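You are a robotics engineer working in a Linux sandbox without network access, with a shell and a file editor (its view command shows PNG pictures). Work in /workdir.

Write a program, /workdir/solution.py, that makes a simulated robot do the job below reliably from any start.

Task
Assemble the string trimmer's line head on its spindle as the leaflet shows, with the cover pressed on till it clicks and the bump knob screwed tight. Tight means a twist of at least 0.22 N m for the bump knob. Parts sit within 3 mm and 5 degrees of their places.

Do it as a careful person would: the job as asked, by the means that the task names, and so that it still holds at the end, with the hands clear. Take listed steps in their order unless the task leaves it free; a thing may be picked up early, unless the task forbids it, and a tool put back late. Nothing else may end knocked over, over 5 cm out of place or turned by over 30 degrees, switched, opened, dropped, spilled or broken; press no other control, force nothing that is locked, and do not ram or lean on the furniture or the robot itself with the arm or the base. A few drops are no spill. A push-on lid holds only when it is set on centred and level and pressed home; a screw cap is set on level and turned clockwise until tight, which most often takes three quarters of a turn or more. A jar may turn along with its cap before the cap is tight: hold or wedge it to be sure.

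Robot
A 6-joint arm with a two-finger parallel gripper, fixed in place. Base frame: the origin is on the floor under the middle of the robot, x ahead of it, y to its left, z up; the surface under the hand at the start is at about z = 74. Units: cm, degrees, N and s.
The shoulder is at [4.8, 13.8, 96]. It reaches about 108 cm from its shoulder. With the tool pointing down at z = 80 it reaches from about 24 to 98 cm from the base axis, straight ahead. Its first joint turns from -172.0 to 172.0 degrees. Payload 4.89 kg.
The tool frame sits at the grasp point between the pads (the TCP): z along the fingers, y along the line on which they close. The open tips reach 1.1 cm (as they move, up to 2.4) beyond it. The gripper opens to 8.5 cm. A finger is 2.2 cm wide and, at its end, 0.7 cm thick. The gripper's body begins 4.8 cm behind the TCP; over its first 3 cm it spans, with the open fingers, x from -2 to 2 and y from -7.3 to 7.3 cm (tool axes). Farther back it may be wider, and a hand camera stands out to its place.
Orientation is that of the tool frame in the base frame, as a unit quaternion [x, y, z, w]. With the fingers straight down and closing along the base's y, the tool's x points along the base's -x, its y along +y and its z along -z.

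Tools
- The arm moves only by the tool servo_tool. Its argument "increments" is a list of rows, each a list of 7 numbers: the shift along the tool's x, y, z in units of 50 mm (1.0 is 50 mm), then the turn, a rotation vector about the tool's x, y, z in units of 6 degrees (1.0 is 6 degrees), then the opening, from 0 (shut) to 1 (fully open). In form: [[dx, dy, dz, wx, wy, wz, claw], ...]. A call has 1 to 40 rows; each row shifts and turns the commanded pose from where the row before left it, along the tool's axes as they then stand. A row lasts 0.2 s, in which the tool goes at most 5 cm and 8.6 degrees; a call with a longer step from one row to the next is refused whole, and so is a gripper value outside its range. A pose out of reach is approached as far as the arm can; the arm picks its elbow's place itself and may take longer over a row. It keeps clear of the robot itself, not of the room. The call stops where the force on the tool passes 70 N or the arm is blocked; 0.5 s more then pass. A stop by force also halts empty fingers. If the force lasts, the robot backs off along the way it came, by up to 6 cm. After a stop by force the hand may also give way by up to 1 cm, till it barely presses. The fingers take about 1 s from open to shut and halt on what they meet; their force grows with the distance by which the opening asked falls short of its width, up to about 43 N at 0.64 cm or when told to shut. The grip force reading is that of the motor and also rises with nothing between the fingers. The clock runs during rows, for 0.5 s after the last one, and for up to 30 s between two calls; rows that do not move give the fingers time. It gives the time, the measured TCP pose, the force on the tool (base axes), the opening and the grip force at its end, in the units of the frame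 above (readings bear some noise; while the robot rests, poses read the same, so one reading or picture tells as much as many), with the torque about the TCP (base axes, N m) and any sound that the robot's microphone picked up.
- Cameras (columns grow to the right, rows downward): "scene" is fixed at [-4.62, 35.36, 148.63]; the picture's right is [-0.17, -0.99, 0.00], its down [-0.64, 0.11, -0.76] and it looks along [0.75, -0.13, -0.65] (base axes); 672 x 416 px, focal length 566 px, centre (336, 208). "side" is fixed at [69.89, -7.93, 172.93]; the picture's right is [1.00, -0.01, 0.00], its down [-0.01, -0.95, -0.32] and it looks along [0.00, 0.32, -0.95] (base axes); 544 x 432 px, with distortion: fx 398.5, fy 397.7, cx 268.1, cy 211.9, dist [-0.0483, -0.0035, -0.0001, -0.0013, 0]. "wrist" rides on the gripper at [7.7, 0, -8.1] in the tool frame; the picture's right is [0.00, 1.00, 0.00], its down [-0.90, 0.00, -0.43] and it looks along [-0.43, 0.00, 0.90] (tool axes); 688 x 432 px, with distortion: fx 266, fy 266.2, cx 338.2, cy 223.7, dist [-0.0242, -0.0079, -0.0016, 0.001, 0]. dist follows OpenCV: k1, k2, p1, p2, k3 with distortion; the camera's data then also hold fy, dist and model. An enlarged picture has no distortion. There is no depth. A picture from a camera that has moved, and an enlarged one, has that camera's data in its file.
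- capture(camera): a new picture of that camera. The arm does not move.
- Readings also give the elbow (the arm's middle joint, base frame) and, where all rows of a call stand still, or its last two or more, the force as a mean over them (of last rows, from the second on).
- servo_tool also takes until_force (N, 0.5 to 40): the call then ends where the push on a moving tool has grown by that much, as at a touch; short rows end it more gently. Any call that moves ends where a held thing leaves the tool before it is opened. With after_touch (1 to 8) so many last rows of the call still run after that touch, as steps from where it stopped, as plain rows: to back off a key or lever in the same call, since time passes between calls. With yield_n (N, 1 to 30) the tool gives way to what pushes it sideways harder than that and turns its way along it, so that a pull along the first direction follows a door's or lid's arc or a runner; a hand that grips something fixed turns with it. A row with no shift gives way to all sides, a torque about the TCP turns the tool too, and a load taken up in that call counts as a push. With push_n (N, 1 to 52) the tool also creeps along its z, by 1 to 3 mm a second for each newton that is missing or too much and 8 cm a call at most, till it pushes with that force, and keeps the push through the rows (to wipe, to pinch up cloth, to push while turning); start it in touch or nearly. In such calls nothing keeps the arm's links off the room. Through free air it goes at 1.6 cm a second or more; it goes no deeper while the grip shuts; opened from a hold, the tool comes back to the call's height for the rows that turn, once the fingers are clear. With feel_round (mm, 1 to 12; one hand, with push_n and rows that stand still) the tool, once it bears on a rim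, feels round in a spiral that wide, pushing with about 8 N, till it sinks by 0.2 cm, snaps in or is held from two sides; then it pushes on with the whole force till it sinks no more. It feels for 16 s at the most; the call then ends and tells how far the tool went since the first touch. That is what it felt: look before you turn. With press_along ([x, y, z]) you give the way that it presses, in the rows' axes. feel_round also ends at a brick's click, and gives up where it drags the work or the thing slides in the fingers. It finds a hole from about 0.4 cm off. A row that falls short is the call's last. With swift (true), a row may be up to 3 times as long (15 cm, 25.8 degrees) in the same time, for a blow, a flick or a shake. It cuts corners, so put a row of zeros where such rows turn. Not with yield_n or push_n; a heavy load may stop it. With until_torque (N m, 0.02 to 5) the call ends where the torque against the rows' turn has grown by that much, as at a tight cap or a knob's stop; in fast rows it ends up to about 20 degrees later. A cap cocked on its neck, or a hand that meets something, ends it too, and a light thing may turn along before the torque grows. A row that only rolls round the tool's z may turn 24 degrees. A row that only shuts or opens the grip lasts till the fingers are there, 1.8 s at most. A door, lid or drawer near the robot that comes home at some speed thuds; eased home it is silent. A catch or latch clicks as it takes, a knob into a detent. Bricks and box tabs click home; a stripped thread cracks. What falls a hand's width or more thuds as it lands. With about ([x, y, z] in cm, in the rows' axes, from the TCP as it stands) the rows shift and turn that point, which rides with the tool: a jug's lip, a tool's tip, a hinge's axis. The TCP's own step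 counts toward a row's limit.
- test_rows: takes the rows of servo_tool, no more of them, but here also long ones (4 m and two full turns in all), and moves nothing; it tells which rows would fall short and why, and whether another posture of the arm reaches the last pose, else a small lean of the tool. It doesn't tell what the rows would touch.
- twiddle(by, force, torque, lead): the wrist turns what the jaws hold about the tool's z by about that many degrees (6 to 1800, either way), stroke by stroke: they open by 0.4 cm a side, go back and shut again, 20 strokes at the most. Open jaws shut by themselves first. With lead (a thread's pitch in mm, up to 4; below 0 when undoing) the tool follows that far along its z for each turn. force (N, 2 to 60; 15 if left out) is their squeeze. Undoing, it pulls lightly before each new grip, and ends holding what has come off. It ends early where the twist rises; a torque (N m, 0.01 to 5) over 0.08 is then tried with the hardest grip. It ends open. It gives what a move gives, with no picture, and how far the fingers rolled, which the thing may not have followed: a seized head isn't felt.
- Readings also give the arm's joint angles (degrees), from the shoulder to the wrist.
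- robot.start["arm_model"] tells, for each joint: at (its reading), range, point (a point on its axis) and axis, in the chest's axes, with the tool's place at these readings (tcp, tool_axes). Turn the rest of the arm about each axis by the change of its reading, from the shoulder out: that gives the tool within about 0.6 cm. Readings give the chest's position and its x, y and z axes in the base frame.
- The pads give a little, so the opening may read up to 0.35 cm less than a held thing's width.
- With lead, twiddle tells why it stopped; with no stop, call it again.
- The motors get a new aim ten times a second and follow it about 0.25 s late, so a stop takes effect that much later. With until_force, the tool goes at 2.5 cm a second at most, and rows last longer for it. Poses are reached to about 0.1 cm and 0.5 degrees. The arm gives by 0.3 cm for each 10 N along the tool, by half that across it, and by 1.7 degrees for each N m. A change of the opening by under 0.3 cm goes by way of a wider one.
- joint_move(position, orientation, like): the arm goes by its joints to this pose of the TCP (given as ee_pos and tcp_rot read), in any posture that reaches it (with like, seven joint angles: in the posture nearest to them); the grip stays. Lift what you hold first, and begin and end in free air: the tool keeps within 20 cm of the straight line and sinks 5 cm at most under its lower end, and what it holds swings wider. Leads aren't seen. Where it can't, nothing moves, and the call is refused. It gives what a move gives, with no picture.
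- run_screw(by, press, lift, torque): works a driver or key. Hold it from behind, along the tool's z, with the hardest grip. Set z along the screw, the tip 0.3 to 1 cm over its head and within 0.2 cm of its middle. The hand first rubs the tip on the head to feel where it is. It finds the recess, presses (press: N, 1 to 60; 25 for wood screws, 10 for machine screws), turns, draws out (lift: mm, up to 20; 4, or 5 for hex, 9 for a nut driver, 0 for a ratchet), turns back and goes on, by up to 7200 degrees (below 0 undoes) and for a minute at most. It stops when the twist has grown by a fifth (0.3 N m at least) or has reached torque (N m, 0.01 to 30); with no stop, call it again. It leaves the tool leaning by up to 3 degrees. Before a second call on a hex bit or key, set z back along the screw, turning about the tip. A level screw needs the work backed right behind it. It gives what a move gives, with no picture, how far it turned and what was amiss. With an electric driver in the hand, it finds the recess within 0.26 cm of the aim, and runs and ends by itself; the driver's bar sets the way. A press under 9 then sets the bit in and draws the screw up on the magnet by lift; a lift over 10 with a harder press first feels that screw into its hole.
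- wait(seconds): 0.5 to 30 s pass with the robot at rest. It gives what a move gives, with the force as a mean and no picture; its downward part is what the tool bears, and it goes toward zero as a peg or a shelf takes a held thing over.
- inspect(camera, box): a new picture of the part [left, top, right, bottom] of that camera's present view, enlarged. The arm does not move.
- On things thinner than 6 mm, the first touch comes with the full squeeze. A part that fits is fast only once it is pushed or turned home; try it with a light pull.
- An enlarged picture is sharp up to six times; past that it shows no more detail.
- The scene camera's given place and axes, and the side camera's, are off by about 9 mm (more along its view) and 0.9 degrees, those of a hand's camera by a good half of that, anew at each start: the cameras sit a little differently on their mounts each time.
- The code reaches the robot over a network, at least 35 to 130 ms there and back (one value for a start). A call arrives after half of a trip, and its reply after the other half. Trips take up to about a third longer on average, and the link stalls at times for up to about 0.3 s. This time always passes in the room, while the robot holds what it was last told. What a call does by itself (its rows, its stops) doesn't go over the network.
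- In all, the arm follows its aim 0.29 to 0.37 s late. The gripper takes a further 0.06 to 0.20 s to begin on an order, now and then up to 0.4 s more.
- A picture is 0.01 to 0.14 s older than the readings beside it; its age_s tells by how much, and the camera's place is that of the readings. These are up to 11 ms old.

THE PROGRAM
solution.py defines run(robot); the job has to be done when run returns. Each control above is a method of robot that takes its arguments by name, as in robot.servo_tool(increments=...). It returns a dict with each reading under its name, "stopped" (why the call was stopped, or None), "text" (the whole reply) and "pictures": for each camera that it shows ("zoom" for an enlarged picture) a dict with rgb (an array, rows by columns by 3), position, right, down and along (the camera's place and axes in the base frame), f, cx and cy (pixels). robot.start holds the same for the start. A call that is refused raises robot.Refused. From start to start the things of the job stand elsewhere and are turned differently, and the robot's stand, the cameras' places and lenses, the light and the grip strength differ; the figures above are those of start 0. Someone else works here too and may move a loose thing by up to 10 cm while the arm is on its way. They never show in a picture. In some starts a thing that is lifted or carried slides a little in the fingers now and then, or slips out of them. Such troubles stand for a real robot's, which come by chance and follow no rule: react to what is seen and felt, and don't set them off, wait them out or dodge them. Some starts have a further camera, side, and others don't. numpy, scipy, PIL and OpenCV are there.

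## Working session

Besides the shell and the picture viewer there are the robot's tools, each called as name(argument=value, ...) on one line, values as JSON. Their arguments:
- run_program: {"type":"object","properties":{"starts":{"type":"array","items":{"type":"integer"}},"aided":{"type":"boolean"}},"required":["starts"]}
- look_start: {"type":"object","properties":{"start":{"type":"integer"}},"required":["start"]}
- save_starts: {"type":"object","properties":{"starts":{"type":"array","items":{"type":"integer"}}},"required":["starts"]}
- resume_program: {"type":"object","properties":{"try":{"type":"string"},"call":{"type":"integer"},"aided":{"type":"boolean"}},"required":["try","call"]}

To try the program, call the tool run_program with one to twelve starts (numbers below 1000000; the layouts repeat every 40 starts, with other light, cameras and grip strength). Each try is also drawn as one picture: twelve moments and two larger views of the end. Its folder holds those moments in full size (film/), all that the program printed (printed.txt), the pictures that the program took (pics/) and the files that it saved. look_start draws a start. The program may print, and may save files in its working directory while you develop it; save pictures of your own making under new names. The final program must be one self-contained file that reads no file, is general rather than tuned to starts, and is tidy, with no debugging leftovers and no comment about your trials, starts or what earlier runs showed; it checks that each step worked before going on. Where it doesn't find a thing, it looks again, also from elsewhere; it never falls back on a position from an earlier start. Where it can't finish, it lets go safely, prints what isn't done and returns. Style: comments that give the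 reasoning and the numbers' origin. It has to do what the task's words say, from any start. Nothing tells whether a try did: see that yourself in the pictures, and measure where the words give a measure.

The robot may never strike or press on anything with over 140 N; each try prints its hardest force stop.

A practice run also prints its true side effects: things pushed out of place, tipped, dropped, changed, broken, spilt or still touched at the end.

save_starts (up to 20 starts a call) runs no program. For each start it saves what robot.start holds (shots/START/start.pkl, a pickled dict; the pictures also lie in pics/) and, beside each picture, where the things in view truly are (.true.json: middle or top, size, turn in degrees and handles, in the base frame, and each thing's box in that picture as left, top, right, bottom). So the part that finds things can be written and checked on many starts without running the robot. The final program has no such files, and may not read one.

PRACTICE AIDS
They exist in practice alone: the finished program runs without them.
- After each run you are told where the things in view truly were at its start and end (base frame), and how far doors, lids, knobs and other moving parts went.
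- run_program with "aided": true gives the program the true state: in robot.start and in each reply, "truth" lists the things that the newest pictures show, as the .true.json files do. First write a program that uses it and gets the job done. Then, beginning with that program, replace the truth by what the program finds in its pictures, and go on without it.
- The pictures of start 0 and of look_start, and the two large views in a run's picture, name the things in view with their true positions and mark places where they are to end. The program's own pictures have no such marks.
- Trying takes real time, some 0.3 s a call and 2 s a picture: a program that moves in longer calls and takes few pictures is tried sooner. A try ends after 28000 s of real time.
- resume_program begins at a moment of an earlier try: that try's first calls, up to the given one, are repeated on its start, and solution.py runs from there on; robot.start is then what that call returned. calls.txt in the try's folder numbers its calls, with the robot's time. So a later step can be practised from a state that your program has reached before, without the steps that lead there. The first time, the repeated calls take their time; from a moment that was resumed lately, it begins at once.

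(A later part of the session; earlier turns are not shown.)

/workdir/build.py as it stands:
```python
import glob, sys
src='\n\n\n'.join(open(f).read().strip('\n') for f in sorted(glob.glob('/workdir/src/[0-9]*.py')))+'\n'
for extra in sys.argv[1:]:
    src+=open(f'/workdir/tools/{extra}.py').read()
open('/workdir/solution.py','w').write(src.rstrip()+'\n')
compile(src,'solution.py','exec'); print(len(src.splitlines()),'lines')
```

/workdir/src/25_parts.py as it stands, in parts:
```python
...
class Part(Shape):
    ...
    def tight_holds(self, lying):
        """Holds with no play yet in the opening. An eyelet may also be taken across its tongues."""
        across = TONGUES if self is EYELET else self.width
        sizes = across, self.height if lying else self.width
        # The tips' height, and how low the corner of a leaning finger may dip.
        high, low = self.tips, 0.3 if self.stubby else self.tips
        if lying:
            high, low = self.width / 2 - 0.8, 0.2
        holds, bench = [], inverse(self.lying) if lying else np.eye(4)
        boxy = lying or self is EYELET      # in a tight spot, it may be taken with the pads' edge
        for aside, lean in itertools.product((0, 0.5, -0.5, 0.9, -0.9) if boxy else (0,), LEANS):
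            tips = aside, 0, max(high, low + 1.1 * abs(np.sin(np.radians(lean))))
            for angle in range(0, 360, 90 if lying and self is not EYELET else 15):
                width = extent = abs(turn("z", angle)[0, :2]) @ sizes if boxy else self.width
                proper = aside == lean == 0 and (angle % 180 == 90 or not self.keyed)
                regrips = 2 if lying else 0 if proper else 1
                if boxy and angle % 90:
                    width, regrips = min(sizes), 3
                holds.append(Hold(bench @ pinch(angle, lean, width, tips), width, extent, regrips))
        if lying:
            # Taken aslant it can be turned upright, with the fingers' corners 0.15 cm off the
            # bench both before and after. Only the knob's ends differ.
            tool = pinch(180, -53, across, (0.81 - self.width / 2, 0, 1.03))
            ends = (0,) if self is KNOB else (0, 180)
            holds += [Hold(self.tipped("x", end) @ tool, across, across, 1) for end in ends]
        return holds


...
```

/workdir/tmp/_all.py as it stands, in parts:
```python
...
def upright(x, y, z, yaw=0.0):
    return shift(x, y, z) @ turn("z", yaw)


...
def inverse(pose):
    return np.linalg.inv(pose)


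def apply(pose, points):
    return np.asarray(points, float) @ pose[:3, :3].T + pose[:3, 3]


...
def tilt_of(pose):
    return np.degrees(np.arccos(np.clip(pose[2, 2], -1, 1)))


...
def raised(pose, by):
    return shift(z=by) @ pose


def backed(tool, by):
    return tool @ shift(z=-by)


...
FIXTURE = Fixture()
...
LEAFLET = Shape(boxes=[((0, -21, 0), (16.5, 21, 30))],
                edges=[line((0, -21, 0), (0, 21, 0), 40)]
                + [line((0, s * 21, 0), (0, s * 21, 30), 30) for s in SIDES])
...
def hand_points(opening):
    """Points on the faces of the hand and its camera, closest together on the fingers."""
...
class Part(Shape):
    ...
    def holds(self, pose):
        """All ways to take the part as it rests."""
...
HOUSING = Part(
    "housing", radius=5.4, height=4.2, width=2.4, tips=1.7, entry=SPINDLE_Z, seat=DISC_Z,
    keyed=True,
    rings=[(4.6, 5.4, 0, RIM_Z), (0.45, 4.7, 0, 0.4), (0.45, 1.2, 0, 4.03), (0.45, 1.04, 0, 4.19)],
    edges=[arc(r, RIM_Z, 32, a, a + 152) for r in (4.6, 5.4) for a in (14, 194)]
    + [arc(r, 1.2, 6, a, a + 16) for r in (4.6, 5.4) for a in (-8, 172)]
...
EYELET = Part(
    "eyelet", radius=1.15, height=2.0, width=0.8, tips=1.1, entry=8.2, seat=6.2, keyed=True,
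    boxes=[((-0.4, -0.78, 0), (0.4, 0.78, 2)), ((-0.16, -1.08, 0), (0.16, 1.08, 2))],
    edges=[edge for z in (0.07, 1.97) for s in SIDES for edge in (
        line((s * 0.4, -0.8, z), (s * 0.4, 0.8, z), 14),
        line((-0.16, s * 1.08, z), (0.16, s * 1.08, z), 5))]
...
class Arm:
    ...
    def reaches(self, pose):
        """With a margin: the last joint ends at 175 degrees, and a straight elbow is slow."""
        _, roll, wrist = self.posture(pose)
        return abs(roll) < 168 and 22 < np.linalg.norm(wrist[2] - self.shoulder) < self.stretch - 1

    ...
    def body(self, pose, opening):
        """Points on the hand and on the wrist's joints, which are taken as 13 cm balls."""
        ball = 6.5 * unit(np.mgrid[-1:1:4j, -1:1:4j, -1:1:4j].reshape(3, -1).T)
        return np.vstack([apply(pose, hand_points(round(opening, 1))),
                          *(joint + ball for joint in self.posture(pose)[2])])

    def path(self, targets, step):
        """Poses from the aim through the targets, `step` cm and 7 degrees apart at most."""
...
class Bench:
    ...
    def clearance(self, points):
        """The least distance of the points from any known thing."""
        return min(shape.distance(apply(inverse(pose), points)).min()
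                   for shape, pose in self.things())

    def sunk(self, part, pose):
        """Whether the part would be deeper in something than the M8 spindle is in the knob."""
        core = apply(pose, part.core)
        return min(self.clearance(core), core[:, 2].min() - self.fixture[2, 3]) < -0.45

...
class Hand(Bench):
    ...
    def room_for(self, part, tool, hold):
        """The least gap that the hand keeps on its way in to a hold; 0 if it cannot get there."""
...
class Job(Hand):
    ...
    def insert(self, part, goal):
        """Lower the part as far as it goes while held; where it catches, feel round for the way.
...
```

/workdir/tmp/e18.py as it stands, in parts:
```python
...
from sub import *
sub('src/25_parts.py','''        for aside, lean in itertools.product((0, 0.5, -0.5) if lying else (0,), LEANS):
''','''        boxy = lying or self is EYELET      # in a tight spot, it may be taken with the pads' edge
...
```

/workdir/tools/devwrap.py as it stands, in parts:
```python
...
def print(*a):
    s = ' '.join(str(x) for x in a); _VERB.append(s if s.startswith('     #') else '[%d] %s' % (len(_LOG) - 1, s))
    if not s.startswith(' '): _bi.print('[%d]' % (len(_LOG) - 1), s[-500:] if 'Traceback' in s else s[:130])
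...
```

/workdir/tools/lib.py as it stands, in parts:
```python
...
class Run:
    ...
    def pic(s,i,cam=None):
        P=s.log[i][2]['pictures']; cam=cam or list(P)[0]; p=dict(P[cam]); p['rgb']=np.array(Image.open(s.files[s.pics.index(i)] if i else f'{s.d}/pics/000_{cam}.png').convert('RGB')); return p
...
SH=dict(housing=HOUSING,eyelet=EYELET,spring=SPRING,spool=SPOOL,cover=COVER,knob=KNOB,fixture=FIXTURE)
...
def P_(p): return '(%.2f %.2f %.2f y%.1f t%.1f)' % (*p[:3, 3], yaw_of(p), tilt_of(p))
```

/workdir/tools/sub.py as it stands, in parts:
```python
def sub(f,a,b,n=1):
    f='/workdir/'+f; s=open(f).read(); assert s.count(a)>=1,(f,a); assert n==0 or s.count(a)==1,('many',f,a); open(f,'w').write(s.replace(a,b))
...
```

```bash
cd /workdir && cat tools/lib.py && cat tools/t_hold.py && cat tools/devwrap.py && ls runs | tail -20
```

```text
import glob, sys, pickle, json, os
import numpy as np
from PIL import Image
np.set_printoptions(precision=3,suppress=True,linewidth=180)
SRC=''.join(open(f).read() for f in sorted(glob.glob('/workdir/src/[0-9]*.py')))
open('/workdir/tmp/_all.py','w').write(SRC)
exec(compile(SRC,'/workdir/tmp/_all.py','exec'))
def shots():
    for i in sorted(int(x) for x in os.listdir('/workdir/shots')):
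        s=pickle.load(open(f'/workdir/shots/{i}/start.pkl','rb')); th={}
        for f in glob.glob(f'/workdir/shots/{i}/pics/*.true.json'):
            for t in json.load(open(f))['things']: th[(t['name'],tuple(t['centre']))]=t
        yield i,s,list(th.values())
def overlay(view,items,text=''):
    im=view.rgb.copy()
    for shape,pose in items:
        for u in view.outline(shape,pose)[1]: cv2.circle(im,(int(u[0]*16),int(u[1]*16)),14,(255,0,255),-1,cv2.LINE_AA,4)
    cv2.putText(im,text,(4,22),0,0.8,(0,0,0),4); cv2.putText(im,text,(4,22),0,0.8,(0,255,255),2)
    return im
def sheet(ims,cols,w,out='/workdir/tmp/a.png'):
    ims=[cv2.resize(i,(w,int(w*i.shape[0]/i.shape[1])),interpolation=cv2.INTER_AREA) for i in ims]; h=min(max(i.shape[0] for i in ims),int(w*1.1))
    M=np.zeros((h*((len(ims)+cols-1)//cols),w*cols,3),np.uint8)
    for k,i in enumerate(ims): i=i[:h]; M[k//cols*h:k//cols*h+i.shape[0],k%cols*w:k%cols*w+w]=i
    Image.fromarray(M).save(out)
class Run:
    def __init__(s,d):
        s.d=d if d.startswith('/') else '/workdir/runs/'+d; s.log,s.ev=pickle.load(open(s.d+'/log.pkl','rb')); s.name=os.path.basename(s.d)
        c=[e for e in s.ev if e['kind']=='cal']
        if c: s.mount,s.fix=c[0]['mount'],c[0]['fix']
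        s.pics=[i for i,(n,k,r) in enumerate(s.log) if i and r['pictures']]
        s.files=sorted((f for f in glob.glob(s.d+'/pics/*.png') if '/000_' not in f),key=lambda f:int(os.path.basename(f).split('_')[0]))[-len(s.pics):]; assert len(s.files)==len(s.pics),(len(s.files),len(s.pics))
    def pic(s,i,cam=None):
        P=s.log[i][2]['pictures']; cam=cam or list(P)[0]; p=dict(P[cam]); p['rgb']=np.array(Image.open(s.files[s.pics.index(i)] if i else f'{s.d}/pics/000_{cam}.png').convert('RGB')); return p
    def reading(s,i):
        while 'ee_pos' not in s.log[i][2]: i-=1
        return s.log[i][2]
    def view(s,i):
        v=View(s.pic(i),s.mount); v.tool=v.given@inverse(CAMERA); v.width=s.reading(i)['gripper_width']; v.screens.append((hand_shape(v.width),v.tool)); v.call=i; return v
    def truth(s):
        th={}
        for n,k,r in s.log:
            for t in r.get('truth',[]): th[t['name'],tuple(t['centre'])]=t
        return list(th.values())
def runs(*pats): return [Run(d) for p in pats for d in sorted(glob.glob('/workdir/runs/'+p),key=lambda d:(d.split('_')[0],int(d.split('start')[1])))]
SH=dict(housing=HOUSING,eyelet=EYELET,spring=SPRING,spool=SPOOL,cover=COVER,knob=KNOB,fixture=FIXTURE)
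TN={'line head housing':HOUSING,'line eyelet':EYELET,'feed spring':SPRING,'wound line spool':SPOOL,'spool cover':COVER,'bump knob':KNOB}
def P_(p): return '(%.2f %.2f %.2f y%.1f t%.1f)' % (*p[:3, 3], yaw_of(p), tilt_of(p))
import sys, time; sys.path.insert(0,'/workdir/tools')
from lib import *
r=Run('042_start133')
class R: start=dict(r.log[0][2])
R.start['pictures']={'wrist':r.pic(0,'wrist')}
j=Job(R); j.fixture=r.fix
fur=[e for e in r.ev if e['kind']=='leaflet'][0]['furniture']
j.furniture=list(zip((FIXTURE,LEAFLET),fur)); j.mounted=[(HOUSING,r.fix@upright(0,0,5,90))]
rng=np.random.default_rng(0)
print('case', j.plan_hold(EYELET,r.fix@upright(-0.2,-3.35,5.4,88)) is not None)
for name,rest in (('standing',np.eye(4)),('lying',EYELET.lying)):
    n=ok=0; t=time.time()
    while n<12:
        p=r.fix@upright(*rng.uniform(-4.5,4.5,2),5.42,rng.uniform(0,360))@rest
        if j.clearance(apply(p,EYELET.core))<0.03 or np.linalg.norm(apply(inverse(r.fix)@p,EYELET.middle)[:2])>4.3: continue
        n+=1; ok+=j.plan_hold(EYELET,p) is not None
    print(name,ok,n,round((time.time()-t)/n,2))
t=time.time(); h=j.plan_hold(EYELET,r.fix@upright(0,20,0,30)); print(h.width,h.regrips,round(time.time()-t,2))


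# ---- development logging (not part of the final program)
import pickle as _pk, time as _time, traceback as _tb
np.set_printoptions(precision=3, suppress=True, linewidth=200)
_LOG = []; _EV = []; _TRUTH = []
import builtins as _bi
_VERB = []
def print(*a):
    s = ' '.join(str(x) for x in a); _VERB.append(s if s.startswith('     #') else '[%d] %s' % (len(_LOG) - 1, s))
    if not s.startswith(' '): _bi.print('[%d]' % (len(_LOG) - 1), s[-500:] if 'Traceback' in s else s[:130])
class _Proxy:
    def __init__(s, robot):
        s._r = robot; s.start = robot.start; s.Refused = robot.Refused
        _LOG.append(('start', {}, s._strip(robot.start)))
    def _strip(s, r):
        r2 = dict(r)
        if 'truth' in r: _TRUTH[:] = r['truth']
        for p in r.get('pictures', {}).values(): p['call'] = len(_LOG)
        r2['pictures'] = {k: {a: b for a, b in p.items() if a != 'rgb'} for k, p in r.get('pictures', {}).items()}
        return r2
    def __getattr__(s, name):
        def f(**kw):
            r = getattr(s._r, name)(**kw)
            _LOG.append((name, kw, s._strip(r)))
            if 'ee_pos' in r and (r['stopped'] or len(kw) > 1 or 'heard' in r or 'out of reach' in r['text']):
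                ex = {k: v for k, v in r.items() if k not in ('time','ee_pos','tcp_rot','wrist_force','ft_torque','gripper_width','gripper_force','joint angles','elbow','chest position','chest axes','text','pictures','truth','stops so far') and v and not k.startswith(('joints allow', 'stopped in'))}
                print('     #%d t%.0f' % (len(_LOG) - 1, r['time']), name[:5], {k: (np.round(v, 2).tolist()) for k, v in kw.items() if k != 'increments'}, r['ee_pos'], 'F', r['wrist_force'], 'w', r['gripper_width'], str(ex)[:260])
            return r
        return f
def _P(p): return '(%.2f %.2f %.2f y%.1f t%.1f)' % (*p[:3, 3], yaw_of(p), tilt_of(p))
_vinit = View.__init__
def _vi(self, picture, *a, **k):
    _vinit(self, picture, *a, **k); self.call = picture.get('call')
View.__init__ = _vi
_match, _refine = match, refine
def _nm(s): return getattr(s, 'name', type(s).__name__.lower())
def match(views, shape, guesses, *a, **k):
    p, s = _match(views, shape, guesses, *a, **k)
    _EV.append(dict(kind='match', calls=[v.call for v in views], shape=_nm(shape), guess=guesses[0], pose=p, score=s, cam=[(v.pose, v.focal) for v in views], where=[f.name for f in _tb.extract_stack()[-5:-1]]))
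    return p, s
def refine(views, shape, pose, *a, **k):
    p, s = _refine(views, shape, pose, *a, **k)
    m = _EV[-1]['score'] if _EV and _EV[-1]['kind'] == 'match' else -1
    _EV.append(dict(kind='refine', calls=[v.call for v in views], shape=_nm(shape), guess=pose, pose=p, score=s, match=m, args=(a, k), cam=[(v.pose, v.focal) for v in views], where=[f.name for f in _tb.extract_stack()[-5:-1]]))
    return p, s
_run = run
def run(robot):
    t = _time.process_time()
    try: _run(_Proxy(robot))
    except Exception: print(_tb.format_exc())
    finally:
        print('cpu', round(_time.process_time() - t, 1), 'calls', len(_LOG), 'time', [r['time'] for n, k, r in _LOG if 'time' in r][-1])
        open('verbose.txt', 'w').write('\n'.join(_VERB) + '\n')
        _pk.dump((_LOG, _EV), open('log.pkl', 'wb'))
_cal = Bench.calibrate
def _cal2(self, guess):
    ok = _cal(self, guess); _EV.append(dict(kind='cal', mount=self.eyes.mount, fix=self.fixture, furniture=[p for s, p in self.furniture]))
    print(' CAL' if ok else 'CAL', ok, _P(self.fixture), [_P(inverse(self.fixture) @ p) for s, p in self.furniture[1:]])
    return ok
Bench.calibrate = _cal2
_sur = Bench.survey
def _sur2(self, *a, **k):
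    n = len(_LOG); r = _sur(self, *a, **k)
    print('   survey', len(_LOG) - n, 'calls', ' '.join('%s(%.0f,%.0f)' % (p.name, *(inverse(self.fixture) @ q)[:2, 3]) + (' TILT %.0f' % tilt_of(q) if tilt_of(q) > 1 else '') for p, q in self.loose))
    return r
Bench.survey = _sur2
_fit = Job.fit
def _fit2(self, part):
    print(' FIT', part.name); _EV.append(dict(kind='fit', call=len(_LOG), shape=part.name)); return _fit(self, part)
Job.fit = _fit2
_ph = Hand.plan_hold
def _ph2(self, part, pose):
    h = _ph(self, part, pose)
    if _tb.extract_stack()[-2].name == 'free_spots': return h
    if h is None: return print("   no hold", apply(inverse(self.fixture) @ pose, part.middle).round(1), tilt_of(pose).round())
    t = pose @ h.tool
    print('   hold lean %.0f swing %.0f w %.1f room %.2f regrips %s' % (180 - tilt_of(t), wrap(yaw_of(t) + 180 - yaw_of(self.fixture)), h.width, self.clearance(apply(t, hand_points(h.opening))), h.regrips)); return h
Hand.plan_hold = _ph2
_fl = Bench.find_leaflet
def _fl2(self):
    _fl(self); print(' leaflet' if self.furniture[1:] else 'NO LEAFLET', [_P(inverse(self.fixture) @ p) for s, p in self.furniture[1:]]); _EV.append(dict(kind='leaflet', furniture=[p for s, p in self.furniture]))
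Bench.find_leaflet = _fl2
_wh = Hand.watch_hold
def _wh2(self):
    h = self.held; n = len(_EV); p = _wh(self); d = (self.held - h)[:3, 3]; a = np.degrees(rotvec(self.held @ inverse(h)))
    print('   watch', self.part.name, 'h%.2f' % self.height(p), d.round(2), a.round(1), [round(float(e['score']), 2) for e in _EV[n:]], 'SLID' if abs(d).max() > 0.1 or abs(a).max() > 1 else ''); return p
Hand.watch_hold = _wh2
_cs = Job.check_seat
def _cs2(self, part, goal):
    n = len(_EV); p = _cs(self, part, goal); e = max((e for e in _EV[n:] if e['kind'] == 'refine'), key=lambda e: e['score'])
    print('   seat', part.name, (e['pose'] - goal)[:3, 3].round(2), round(e['score'], 2), p is not None); return p
Job.check_seat = _cs2
_ex = Bench.examine
def _ex2(self, part, guess):
    n = len(_EV); p = _ex(self, part, guess); F = lambda q: '%s t%.0f' % (apply(inverse(self.fixture) @ q, part.middle).round(1), tilt_of(q))
    print('   examine' if p is None else 'examine', part.name, F(guess), '->', F(_EV[-1]['pose']), [round(float(e['score']), 2) for e in _EV[n:]]); return p
Bench.examine = _ex2
049_start227
050_start220
051_start225
052_start226
053_start240
053_start241
053_start242
053_start243
053_start244
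053_start245
053_start246
053_start247
054_start244
055_start246
056_start244
057_start247
058_start244
059_start247
060_start226
061_start246
```

```bash
cd /workdir && cat tools/mkresume.py && cat tools/sub.py && for r in runs/059* runs/060* runs/061*; do echo == $r; ls $r; head -40 $r/verbose.txt | cut -c1-200; done
```

```text
"""writes tools/resume.py: restores the Job state of earlier tries, keyed by the hand's position at the call."""
import sys; sys.path.insert(0,'/workdir/tools')
from lib import *
import base64
S=[]
for spec in sys.argv[1:]:
    name,call=spec.split(':'); call=int(call); r=Run(name)
    fur=[e for e in r.ev if e['kind']=='leaflet'][0]['furniture']
    mounted=[]; ev=[e for e in r.ev if e['kind']=='refine' and 'check_seat' in e['where'] and e['calls'][-1]<call]
    for c in sorted({e['calls'][0] for e in ev}):
        e=max((e for e in ev if e['calls'][0]==c),key=lambda e:e['score']); mounted+=[(e['shape'].replace('shape','eyelet'),e['pose'])]*int(e['score']>0.68)
    st=dict(r.log[0][2]); st.pop('truth',None); st.pop('text')
    S.append(dict(key=np.array(r.reading(call)['ee_pos']),mount=r.mount,fur=fur,mounted=mounted,start=st,name=name))
open('/workdir/tools/resume.py','w').write('''

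# ---- development: restore the state of an earlier try
import base64 as _b64
_STATES = _pk.loads(_b64.b64decode(%r))
_run3 = run
def run(robot):
    r = robot.servo_tool(increments=[[0.0] * 7])
    S = min(_STATES, key=lambda s: np.linalg.norm(s['key'] - r['ee_pos']))
    start = dict(S['start']); start.update({k: v for k, v in r.items() if k not in ('pictures',)})
    for p in start['pictures'].values(): p['rgb'] = np.zeros((432, 688, 3), np.uint8)
    class R:
        def __getattr__(s, n): return start if n == 'start' else getattr(robot, n)
    def ff(self):
        self.eyes.mount = S['mount']; self.fixture = S['fur'][0]; self.furniture = list(zip((FIXTURE, LEAFLET), S['fur']))
        _EV.append(dict(kind='cal', mount=self.eyes.mount, fix=self.fixture)); _EV.append(dict(kind='leaflet', furniture=S['fur'], mounted=S['mounted']))
        for n, p in S['mounted']: self.mounted.append((self.todo.pop(0), p))
        self.todo = [p for p in self.todo if _ALL or p is self.todo[0]]
        self.eyes.look(); self.lost_at = self.arm.pose; self.arm.opening = 0
    Job.find_fixture = ff; Job.find_leaflet = lambda self: None
    _f = Job.fit
    def fit(self, part):
        _f(self, part)
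        if self.todo.count(part) == 1: del self.todo[1:]
    Job.fit = fit
    _run3(R())
_ALL = True
MOST_TRIES = 2
''' % base64.b64encode(pickle.dumps(S)).decode())
def sub(f,a,b,n=1):
    f='/workdir/'+f; s=open(f).read(); assert s.count(a)>=1,(f,a); assert n==0 or s.count(a)==1,('many',f,a); open(f,'w').write(s.replace(a,b))
def between(f,a,b,new):
    f='/workdir/'+f; s=open(f).read(); i=s.index(a); j=s.index(b,i+1) if b else len(s); open(f,'w').write(s[:i]+new+s[j:])
== runs/059_start247
calls.txt
film
film.png
log.pkl
pics
printed.txt
solution.py
verbose.txt
[1]  FIT eyelet
[89]    survey 88 calls spring(11,9) cover(-1,-17) spool(-13,-30) knob(-14,-14)
[99]    examine eyelet [-0.  -5.   8.2] t0 -> [ 0.6 -4.3  5. ] t106 [0.42, 0.36, 0.08, 0.05, 0.07, 0.03]
[109]    examine eyelet [10.2  9.3  0.4] t90 -> [11.8  9.1 -0.3] t74 [0.32, 0.23, 0.47, 0.2, 0.24]
[173] examine eyelet [-2.5  2.   5.7] t80 -> [-2.5  2.   5.7] t90 [0.74, 0.76, 0.95, 0.79, 0.85, 0.79]
[173]    no hold [-2.5  2.   5.7] 90.0
[173] Trying again: the hand cannot get at the eyelet
[173]  FIT eyelet
[265]    survey 92 calls spring(11,9) cover(-1,-17) spool(-13,-30) knob(-14,-14)
[275]    examine eyelet [-21.7  -1.5   0.4] t90 -> [-20.7  -1.9   0.6] t22 [0.24, 0.3, 0.24, 0.24, 0.18, 0.24]
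[339] examine eyelet [-2.4  2.1  5.7] t80 -> [-2.5  2.   5.7] t90 [0.74, 0.73, 0.97, 0.81, 0.83, 0.78]
[339]    no hold [-2.5  2.   5.7] 90.0
[339] Gave up: the hand cannot get at the eyelet. Not done: eyelet, spring, spool, cover, knob.
[340] cpu 317.0 calls 341 time 887.7
== runs/060_start226
calls.txt
film
film.png
log.pkl
pics
printed.txt
solution.py
verbose.txt
[1]  FIT eyelet
[95]    survey 94 calls spring(18,11) cover(10,-14) knob(-3,-12) spool(2,-38)
[105]    examine eyelet [-0.  -5.   8.2] t0 -> [-1.3 -4.3  5.3] t40 [0.36, 0.34, 0.61, 0.42, 0.57, 0.47]
[115]    examine eyelet [16.5  9.9  1. ] t0 -> [17.1 11.1  1.3] t94 [0.25, 0.28, 0.57, 0.27, 0.38, 0.25]
[125]    examine eyelet [13.9 -6.8  1. ] t0 -> [14.3 -5.9  0.4] t93 [0.37, 0.55, 0.58, 0.56, 0.43, 0.44]
[189] examine eyelet [-0.7 -3.1  5.9] t80 -> [-0.7 -3.1  5.7] t90 [0.69, 0.8, 0.96, 0.85, 0.82, 0.83]
[189]    no hold [-0.7 -3.1  5.7] 90.0
[189] Trying again: the hand cannot get at the eyelet
[189]  FIT eyelet
[287]    survey 98 calls spring(18,11) cover(10,-14) knob(-3,-12) spool(2,-38)
[297]    examine eyelet [-0.  -5.   8.2] t0 -> [-0.9 -4.5  5.3] t38 [0.35, 0.29, 0.57, 0.25, 0.47, 0.24]
[307]    examine eyelet [ 5.2 -9.9  1. ] t0 -> [ 5.9 -9.8  0.8] t13 [0.36, 0.39, 0.43, 0.34, 0.44, 0.34]
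[317]    examine eyelet [13.9 -6.8  1. ] t0 -> [14.3 -6.1  0.4] t81 [0.35, 0.52, 0.78, 0.54, 0.65, 0.56]
[381] examine eyelet [-0.7 -3.1  6.1] t80 -> [-0.7 -3.1  5.7] t89 [0.66, 0.78, 0.96, 0.84, 0.81, 0.82]
[381]    no hold [-0.7 -3.1  5.7] 89.0
[381] Gave up: the hand cannot get at the eyelet. Not done: eyelet, spring, spool, cover, knob.
[382] cpu 357.2 calls 383 time 986.7
== runs/061_start246
calls.txt
film
film.png
log.pkl
pics
printed.txt
solution.py
verbose.txt
[1]  FIT eyelet
[91]    survey 90 calls spring(13,11) cover(-6,-15) spool(-3,-32) knob(14,-19)
[101]    examine eyelet [ 0.  -5.   8.2] t0 -> [-0.3 -4.2  4.8] t87 [0.38, 0.28, 0.06, 0.08, 0.09, 0.01]
[111]    examine eyelet [12.3 10.6  0.4] t90 -> [13.1 10.4 -0.3] t84 [0.3, 0.25, 0.37, 0.16, 0.17]
[121]    examine eyelet [-1.2 -9.7  0.4] t90 -> [ -1.5 -11.   -0.5] t11 [0.26, 0.32, 0.56, 0.45, 0.56]
[131]    examine eyelet [11.8  7.9  0.4] t90 -> [12.3  8.1  0. ] t96 [0.26, 0.29, 0.42, 0.27, 0.38]
[195] examine eyelet [2.3 1.1 5.7] t80 -> [2.3 1.2 5.8] t86 [0.71, 0.72, 0.97, 0.78, 0.84, 0.78]
[195]    no hold [2.3 1.2 5.8] 86.0
[195] Trying again: the hand cannot get at the eyelet
[195]  FIT eyelet
[291]    survey 96 calls spring(13,11) cover(-6,-15) spool(-3,-32) knob(14,-19)
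[301]    examine eyelet [ 0.  -5.   8.2] t0 -> [-0.1 -4.3  4.9] t89 [0.38, 0.28, 0.07, 0.09, 0.2, 0.1]
[311]    examine eyelet [12.3 10.6  0.4] t90 -> [13.2 10.4 -0.1] t79 [0.3, 0.25, 0.42, 0.2, 0.27]
[321]    examine eyelet [13.   9.8  0.4] t90 -> [13.   9.4  0.1] t77 [0.34, 0.25, 0.53, 0.2, 0.28]
[331]    examine eyelet [-4.  -8.4  0.4] t90 -> [-5.  -8.2 -0.2] t73 [0.34, 0.34, 0.38, 0.27, 0.26]
[395] examine eyelet [2.3 1.2 5.7] t80 -> [2.3 1.2 5.8] t87 [0.73, 0.71, 0.97, 0.79, 0.86, 0.78]
[395]    hold lean 3 swing 27 w 2.0 room 0.19 regrips 3
     #398 t1033 servo {'until_force': 5} [27.9, 59.9, 83.46] F [-0.8, -0.4, -0.1] w 3.38 {}
     #400 t1035 servo {'until_force': 5} [27.95, 59.8, 81.91] F [0.2, -0.2, 0.7] w 3.38 {}
[414] examine eyelet [2.3 1.2 5.8] t87 -> [2.4 1.3 5.8] t87 [0.75, 0.75, 0.96, 0.8, 0.8, 0.79]
[414]    no hold [2.4 1.3 5.8] 87.0
[414] Gave up: the hand cannot get at the eyelet. Not done: eyelet, spring, spool, cover, knob.
[415] cpu 395.7 calls 416 time 1093.9
```

```bash
cd /workdir && cat > tools/t_why.py <<'EOF'
import sys, time; sys.path.insert(0,'/workdir/tools')
from lib import *
r0=Run('042_start133')
for name,base in (('059_start247','053_start247'),('060_start226','049_start226'),('061_start246','053_start246')):
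    log,ev=pickle.load(open(f'/workdir/runs/{name}/log.pkl','rb'))
    rb=Run(base)
    class R: start=dict(rb.log[0][2])
    R.start['pictures']={'wrist':rb.pic(0,'wrist')}
    j=Job(R); e=[e for e in ev if e['kind']=='leaflet'][0]
    j.fixture=e['furniture'][0]; j.furniture=list(zip((FIXTURE,LEAFLET),e['furniture'])); j.mounted=[(SH[n],p) for n,p in e['mounted']]
    for x in [x for x in ev if x['kind']=='match' and x['where'][-1]=='examine' and x['score']>0.75 and np.allclose(x['guess'][:3,:3],x['pose'][:3,:3])]:
        pose=x['guess']
        print(name, P_(inverse(j.fixture)@pose), apply(inverse(j.fixture)@pose,EYELET.middle), pose[2,:3])
        res=[]
        for h in EYELET.holds(pose):
            tool=pose@h.tool
            if 180-tilt_of(tool)>20: continue
            way=[tool,backed(tool,2)]+[raised(backed(tool,5),up) for up in range(0,12,2)]
            c=[[j.clearance(j.arm.body(at,o)) for o in (h.opening,h.width)] for at in way[:3]]
            res.append((np.min(c),np.round(c,2).tolist(),round(h.opening,2),h.width,h.regrips,round(180-tilt_of(tool)),[j.sunk(EYELET,at@inverse(h.tool)) for at in way[1:3]],all(map(j.arm.reaches,way[:4]))))
        res.sort(key=lambda x:-x[0])
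        for q in res[:3]: print('   ',q)
EOF
time python tools/t_why.py
```

```text
059_start247 (-3.50 2.18 5.70 y-106.5 t90.2) [-2.516  2.009  5.698] [-0.999 -0.036 -0.004]
    (np.float64(0.04811279365400478), [[0.1, 0.05], [0.17, 0.35], [1.65, 1.17]], np.float64(3.41), 2.0, 3, 2, [np.False_, np.False_], True)
    (np.float64(0.04811279365400478), [[0.1, 0.05], [0.17, 0.35], [1.65, 1.17]], np.float64(3.41), 2.0, 3, 2, [np.False_, np.False_], False)
    (np.float64(-0.01431726553338919), [[0.11, -0.0], [0.49, -0.01], [1.46, 0.64]], np.float64(3.81), 2.0, 3, 8, [np.False_, np.False_], True)
059_start247 (-3.49 2.17 5.67 y-90.7 t89.6) [-2.501  2.004  5.672] [-0.999 -0.04   0.006]
    (np.float64(0.02214143192643403), [[0.08, 0.02], [0.14, 0.36], [1.68, 1.2]], np.float64(3.41), 2.0, 3, 2, [np.False_, np.False_], True)
    (np.float64(0.02214143192643403), [[0.08, 0.02], [0.14, 0.36], [1.68, 1.2]], np.float64(3.41), 2.0, 3, 2, [np.False_, np.False_], False)
    (np.float64(-0.006274471031527007), [[0.11, 0.0], [0.48, -0.01], [1.47, 0.66]], np.float64(3.81), 2.0, 3, 8, [np.False_, np.False_], True)
060_start226 (-0.21 -2.26 5.75 y-21.0 t90.2) [-0.67  -3.142  5.746] [-0.999  0.037 -0.004]
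    (np.float64(0.07883705400036545), [[0.16, 0.08], [0.24, 0.28], [1.59, 1.06]], np.float64(3.54), 2.0, 3, 2, [np.False_, np.False_], True)
    (np.float64(0.07883705400036545), [[0.16, 0.08], [0.24, 0.28], [1.59, 1.06]], np.float64(3.54), 2.0, 3, 2, [np.False_, np.False_], True)
    (np.float64(0.07883705400036545), [[0.13, 0.08], [0.33, 0.28], [1.43, 1.06]], np.float64(3.14), 2.0, 3, 2, [np.False_, np.False_], True)
060_start226 (-0.21 -2.26 5.73 y-46.8 t89.5) [-0.673 -3.145  5.744] [-1.     0.027  0.009]
    (np.float64(0.07961074376659949), [[0.16, 0.08], [0.29, 0.28], [1.61, 1.06]], np.float64(3.54), 2.0, 3, 2, [np.False_, np.False_], True)
    (np.float64(0.07961074376659949), [[0.16, 0.08], [0.29, 0.28], [1.61, 1.06]], np.float64(3.54), 2.0, 3, 2, [np.False_, np.False_], True)
    (np.float64(0.07961074376659949), [[0.14, 0.08], [0.38, 0.28], [1.45, 1.06]], np.float64(3.14), 2.0, 3, 2, [np.False_, np.False_], True)
061_start246 (2.08 2.16 5.74 y-79.4 t86.1) [2.288 1.189 5.809] [-0.998 -0.002  0.069]
    (np.float64(0.07849487938411359), [[0.18, 0.09], [0.43, 0.08], [1.02, 0.65]], np.float64(3.0), 2.0, 3, 9, [np.False_, np.False_], True)
    (np.float64(0.07849487938411315), [[0.18, 0.09], [0.43, 0.08], [1.02, 0.65]], np.float64(3.0), 2.0, 3, 9, [np.False_, np.False_], True)
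    (np.float64(0.07550040458309026), [[0.17, 0.08], [0.25, 0.08], [1.35, 0.87]], np.float64(3.4), 2.0, 3, 4, [np.False_, np.False_], True)
061_start246 (2.08 2.18 5.73 y-99.2 t87.1) [2.288 1.202 5.784] [-0.999 -0.02   0.051]
    (np.float64(0.1414393997930119), [[0.17, 0.15], [0.46, 0.14], [1.12, 0.75]], np.float64(3.0), 2.0, 3, 8, [np.False_, np.False_], True)
    (np.float64(0.1414393997930119), [[0.17, 0.15], [0.46, 0.14], [1.12, 0.75]], np.float64(3.0), 2.0, 3, 8, [np.False_, np.False_], True)
    (np.float64(0.12406115789703731), [[0.19, 0.12], [0.28, 0.14], [1.45, 0.97]], np.float64(3.4), 2.0, 3, 3, [np.False_, np.False_], True)
061_start246 (1.95 2.21 5.73 y-76.7 t87.3) [2.354 1.294 5.78 ] [-0.999 -0.009  0.046]
    (np.float64(0.055390086281715774), [[0.06, 0.1], [0.16, 0.25], [1.7, 1.61]], np.float64(2.5), np.float64(2.0000000000000004), 2, 10, [np.False_, np.False_], True)
    (np.float64(0.055390086281715774), [[0.06, 0.1], [0.16, 0.25], [1.7, 1.61]], np.float64(2.5), np.float64(2.0000000000000004), 2, 10, [np.False_, np.False_], True)
    (np.float64(0.0399790836820062), [[0.15, 0.06], [0.18, 0.04], [0.76, 0.61]], np.float64(2.5), np.float64(2.0000000000000004), 2, 9, [np.False_, np.False_], True)
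real	3m46.660s
user	3m45.981s
sys	0m0.128s
```

```bash
cd /workdir && python - <<'EOF'
import sys; sys.path.insert(0,'tools')
from sub import *
sub('src/25_parts.py','''        high, low = self.tips, 0.3 if self.stubby else self.tips
        if lying:
            high, low = self.width / 2 - 0.8, 0.2
''','''        high = self.width / 2 - 0.8 if lying else self.tips
        low = 0.3 if self.stubby else self.tips
''')
EOF
time python tools/t_hold.py; python build.py devwrap resume
```

```text
case True
standing 6 12 7.97
lying 7 12 7.4
0.8000000000000005 0 0.18
1683 lines
real	3m11.114s
user	3m10.509s
sys	0m0.086s
```

```bash
cd /workdir && cat > tools/t_why2.py <<'EOF'
import sys, time; sys.path.insert(0,'/workdir/tools')
from lib import *
r=Run('042_start133')
class R: start=dict(r.log[0][2])
R.start['pictures']={'wrist':r.pic(0,'wrist')}
j=Job(R); j.fixture=r.fix
fur=[e for e in r.ev if e['kind']=='leaflet'][0]['furniture']
j.furniture=list(zip((FIXTURE,LEAFLET),fur)); j.mounted=[(HOUSING,r.fix@upright(0,0,5,90))]
rng=np.random.default_rng(0)
for name,rest in (('standing',np.eye(4)),('lying',EYELET.lying)):
    n=ok=0; t=time.time()
    while n<12:
        p=r.fix@upright(*rng.uniform(-4.5,4.5,2),5.42,rng.uniform(0,360))@rest
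        m=apply(inverse(r.fix)@p,EYELET.middle)
        if j.clearance(apply(p,EYELET.core))<0.03 or np.linalg.norm(m[:2])>4.3: continue
        n+=1
        res=[]
        for h in EYELET.holds(p):
            tool=p@h.tool
            if 180-tilt_of(tool)>35 or not j.arm.reaches(tool): continue
            c=[j.clearance(apply(tool,hand_points(round(o,1)))) for o in (h.opening,h.width)]
            res.append((min(c),np.round(c,2).tolist(),round(float(h.opening),2),round(float(h.width),2),h.regrips,round(180-tilt_of(tool)),h))
        res.sort(key=lambda x:-x[0]); q=res[0]; tool=p@q[-1].tool
        print(name,m,'r%.1f'%np.hypot(*m[:2]),q[1:-1],round(j.room_for(EYELET,tool,q[-1]),2),[bool(j.sunk(EYELET,at@inverse(q[-1].tool))) for at in (backed(tool,2),backed(tool,5))])
EOF
time python tools/t_why2.py
```

```text
standing [ 1.233 -2.072  6.42 ] r2.4 ([0.19, 0.42], 1.84, 0.8, 3, 0) 0.19 [False, False]
standing [0.96  2.065 6.42 ] r2.3 ([0.07, 0.04], 2.62, 0.8, 3, 17) 0 [False, False]
standing [-1.803 -0.696  6.42 ] r1.9 ([0.2, 0.15], 2.83, 0.8, 3, 0) 0.15 [False, False]
standing [-0.127  3.505  6.42 ] r3.5 ([0.16, 0.29], 2.29, 0.8, 3, 0) 0.16 [False, False]
standing [-1.475 -3.147  6.42 ] r3.5 ([0.23, 0.26], 1.3, 0.8, 1, 9) 0.23 [False, False]
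standing [-0.859 -2.713  6.42 ] r2.8 ([0.09, 0.06], 2.62, 0.8, 3, 9) 0 [False, False]
standing [-3.551  1.162  6.42 ] r3.7 ([-0.1, -0.04], 2.7, 2.2, 1, 17) 0 [False, False]
standing [-0.768  2.11   6.42 ] r2.2 ([0.03, 0.01], 2.81, 0.8, 3, 17) 0 [False, False]
standing [ 2.901 -0.18   6.42 ] r2.9 ([0.27, 0.39], 1.3, 0.8, 0, 0) 0.27 [False, False]
standing [2.322 0.115 6.42 ] r2.3 ([0.16, 0.08], 2.81, 0.8, 3, 9) 0 [False, False]
standing [ 0.56 -2.17  6.42] r2.2 ([0.07, 0.03], 2.83, 0.8, 3, 17) 0 [False, False]
standing [-1.905  0.775  6.42 ] r2.1 ([0.19, 0.28], 2.62, 0.8, 3, 0) 0.19 [False, False]
lying [2.787 0.544 5.82 ] r2.8 ([0.35, 0.31], 2.5, 2.0, 2, 0) 0.31 [False, False]
lying [-0.784  2.863  5.82 ] r3.0 ([0.22, 0.18], 3.73, 2.0, 3, 0) 0.18 [False, False]
lying [0.845 3.135 5.82 ] r3.2 ([-0.03, 0.15], 3.14, 2.0, 3, 0) 0 [False, False]
lying [ 2.904 -0.762  5.82 ] r3.0 ([0.22, 0.16], 3.47, 2.0, 3, 0) 0.16 [False, False]
lying [ 1.374 -2.035  5.82 ] r2.5 ([-0.04, -0.06], 3.47, 2.0, 3, 9) 0 [False, False]
lying [-1.72  -2.071  5.82 ] r2.7 ([0.22, 0.11], 3.0, 2.0, 3, 0) 0.11 [False, False]
lying [1.531 1.932 5.82 ] r2.5 ([0.07, 0.24], 2.7, 2.2, 2, 0) 0 [False, False]
lying [ 0.705 -2.753  5.82 ] r2.8 ([0.3, 0.24], 2.5, 2.0, 2, 0) 0.24 [False, False]
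lying [-2.812  1.553  5.82 ] r3.2 ([0.09, 0.17], 3.0, 2.0, 3, 0) 0 [False, False]
lying [-2.905 -1.007  5.82 ] r3.1 ([0.24, 0.2], 3.1, 2.2, 2, 0) 0.2 [False, False]
lying [ 3.362 -0.249  5.82 ] r3.4 ([0.05, 0.02], 3.41, 2.0, 3, 9) 0 [False, False]
lying [ 2.773 -0.1    5.82 ] r2.8 ([0.35, 0.32], 2.7, 2.2, 2, 0) 0.32 [False, False]
real	4m16.256s
user	4m15.320s
sys	0m0.088s
```

resume_program(try="053_start247", call=133)

```text
start 247: the program ran to its end; ended at 1038 s after 404 calls; force stops 0; side effects: none; picture: runs/062_start247/film.png
truly, at the start (base frame, cm): line head housing middle [59.0, 27.8, 76.1], turned -87.0 degrees; line eyelet middle [50.5, 39.6, 75.0], turned -109.0 degrees; line eyelet middle [46.5, 51.7, 75.0], turned 50.0 degrees; feed spring middle [76.5, 41.7, 74.7], turned -141.0 degrees; wound line spool middle [87.7, -2.5, 76.0], turned -44.0 degrees; spool cover middle [86.5, 15.0, 75.0], turned -143.0 degrees; bump knob middle [76.2, 8.0, 75.1], turned -9.0 degrees; throttle cable guide middle [39.3, 55.5, 74.9], turned -40.0 degrees; vibration damper middle [44.5, 62.2, 74.9], turned -45.0 degrees; stop switch middle [34.7, 62.0, 74.9], turned -75.0 degrees; vibration damper middle [39.6, 67.2, 74.9], turned -45.0 degrees; handle thumb screw middle [51.7, 68.5, 76.3], turned -45.0 degrees; handle thumb screw middle [47.2, 73.0, 76.3], turned -45.0 degrees; screw block middle [49.5, 70.7, 75.3], turned -45.0 degrees
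truly, at the end (base frame, cm): line head housing middle [75.6, 27.6, 81.1], turned -45.0 degrees; line eyelet middle [72.2, 27.2, 79.8], turned 130.0 degrees; line eyelet middle [72.1, 31.2, 81.2], turned 135.0 degrees; feed spring middle [76.5, 41.7, 74.7], turned -141.0 degrees; wound line spool middle [87.7, -2.5, 76.0], turned -44.0 degrees; spool cover middle [86.5, 15.0, 75.0], turned -143.0 degrees; bump knob middle [76.2, 8.0, 75.1], turned -9.0 degrees; leaflet middle [101.3, 42.5, 87.3], turned -59.0 degrees
[179] examine eyelet [-2.5  2.   5.9] t80 -> [-2.5  2.   5.7] t90 [0.72, 0.75, 0.96, 0.8, 0.81, 0.77]
[200] examine eyelet [-2.5  1.9  5.7] t90 -> [-2.7  2.1  5.7] t93 [0.59, 0.85, 0.97, 0.87, 0.86, 0.84]
[200] Trying again: the hand cannot get at the eyelet
[392] examine eyelet [-2.8  2.2  6.1] t70 -> [-2.8  2.2  5.7] t89 [0.66, 0.82, 0.97, 0.88, 0.83, 0.84]
[402] examine eyelet [-2.8  2.2  5.7] t89 -> [-2.8  2.2  5.7] t91 [0.64, 0.83, 0.96, 0.88, 0.87, 0.84]
[402] Gave up: the hand cannot get at the eyelet. Not done: eyelet, spring, spool, cover, knob.
[403] cpu 364.3 calls 404 time 1037.7
```

```bash
cd /workdir && head -30 runs/057_start247/verbose.txt | cut -c1-220; echo; head -30 runs/062_start247/verbose.txt | cut -c1-220
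```

```text
[1]  FIT eyelet
[90]    survey 89 calls spring(11,9) cover(-1,-17) spool(-13,-30) knob(-13,-14)
[100]    examine eyelet [-0.  -5.   8.2] t0 -> [ 0.8 -4.3  5.4] t83 [0.42, 0.34, 0.0, 0.13, 0.05, 0.02]
[164] examine eyelet [-2.5  2.   5.9] t80 -> [-2.5  2.   5.7] t90 [0.76, 0.76, 0.97, 0.79, 0.87, 0.78]
[164]    no hold [-2.5  2.   5.7] 90.0
[164] Trying again: the hand cannot get at the eyelet
[164]  FIT eyelet
[253]    survey 89 calls spring(11,9) cover(-1,-17) spool(-13,-30) knob(-14,-14)
[263]    examine eyelet [-0.  -5.   8.2] t0 -> [ 0.3 -4.4  5.5] t83 [0.41, 0.33, 0.01, 0.18, 0.05, 0.02]
[327] examine eyelet [-2.5  2.   5.9] t90 -> [-2.5  2.   5.7] t90 [0.73, 0.75, 0.95, 0.77, 0.81, 0.76]
[327]    hold lean 8 swing -40 w 2.9 room 0.13 regrips 2
     #330 t832 servo {'until_force': 5} [74.11, 27.44, 83.64] F [0.0, -0.8, 0.3] w 3.87 {}
     #334 t835 servo {'until_force': 5} [73.71, 27.46, 81.95] F [-0.4, 0.0, 0.9] w 3.87 {}
     #338 t840 servo {'until_force': 8} [73.47, 27.43, 83.61] F [-9.4, -3.5, 1.1] w 0.03 {'stopped': "stopped in row 11: the force on the tool changed by as much as was asked; the commanded pose now lies on the row's lin
[340] Gave up: the eyelet is stuck on the head. Not done: eyelet, spring, spool, cover, knob.
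[342] cpu 271.6 calls 343 time 847.6

[1]  FIT eyelet
[95]    survey 94 calls spring(11,9) cover(-1,-17) spool(-13,-30) knob(-14,-14)
[105]    examine eyelet [-0.  -5.   8.2] t0 -> [-0.2 -4.3  5.4] t80 [0.42, 0.4, 0.01, 0.07, 0.01, 0.01]
[115]    examine eyelet [19.6 -2.8  1. ] t0 -> [20.5 -1.8  0.7] t30 [0.44, 0.6, 0.47, 0.44, 0.36, 0.38]
[179] examine eyelet [-2.5  2.   5.9] t80 -> [-2.5  2.   5.7] t90 [0.72, 0.75, 0.96, 0.8, 0.81, 0.77]
[179]    hold lean 2 swing -40 w 2.0 room 0.12 regrips 3
     #182 t537 servo {'until_force': 5} [73.45, 27.4, 83.61] F [0.1, -0.4, -0.5] w 3.46 {}
     #185 t539 servo {'until_force': 5} [73.34, 27.29, 82.03] F [-0.5, -1.0, -0.3] w 3.46 {}
[200] examine eyelet [-2.5  1.9  5.7] t90 -> [-2.7  2.1  5.7] t93 [0.59, 0.85, 0.97, 0.87, 0.86, 0.84]
[200]    no hold [-2.7  2.1  5.7] 93.0
[200] Trying again: the hand cannot get at the eyelet
[200]  FIT eyelet
[288]    survey 88 calls spring(11,9) cover(-1,-17) spool(-13,-30) knob(-13,-14)
[298]    examine eyelet [-0.  -5.   8.2] t0 -> [-0.2 -4.3  5.3] t73 [0.42, 0.4, 0.06, 0.12, 0.2, 0.01]
[308]    examine eyelet [-21.   -1.3   1. ] t0 -> [-20.1  -0.9  -1.2] t17 [0.27, 0.27, 0.29, 0.27, 0.24]
[318]    examine eyelet [8.9 7.9 1. ] t0 -> [10.4  7.  -0.3] t26 [0.32, 0.3, 0.43, 0.23, 0.34]
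[328]    examine eyelet [10.3  9.3  0.4] t90 -> [12.   9.3 -0.6] t82 [0.32, 0.24, 0.48, 0.17, 0.25]
[392] examine eyelet [-2.8  2.2  6.1] t70 -> [-2.8  2.2  5.7] t89 [0.66, 0.82, 0.97, 0.88, 0.83, 0.84]
[402] examine eyelet [-2.8  2.2  5.7] t89 -> [-2.8  2.2  5.7] t91 [0.64, 0.83, 0.96, 0.88, 0.87, 0.84]
[402]    no hold [-2.8  2.2  5.7] 91.0
[402] Gave up: the hand cannot get at the eyelet. Not done: eyelet, spring, spool, cover, knob.
[403] cpu 364.3 calls 404 time 1037.7
```

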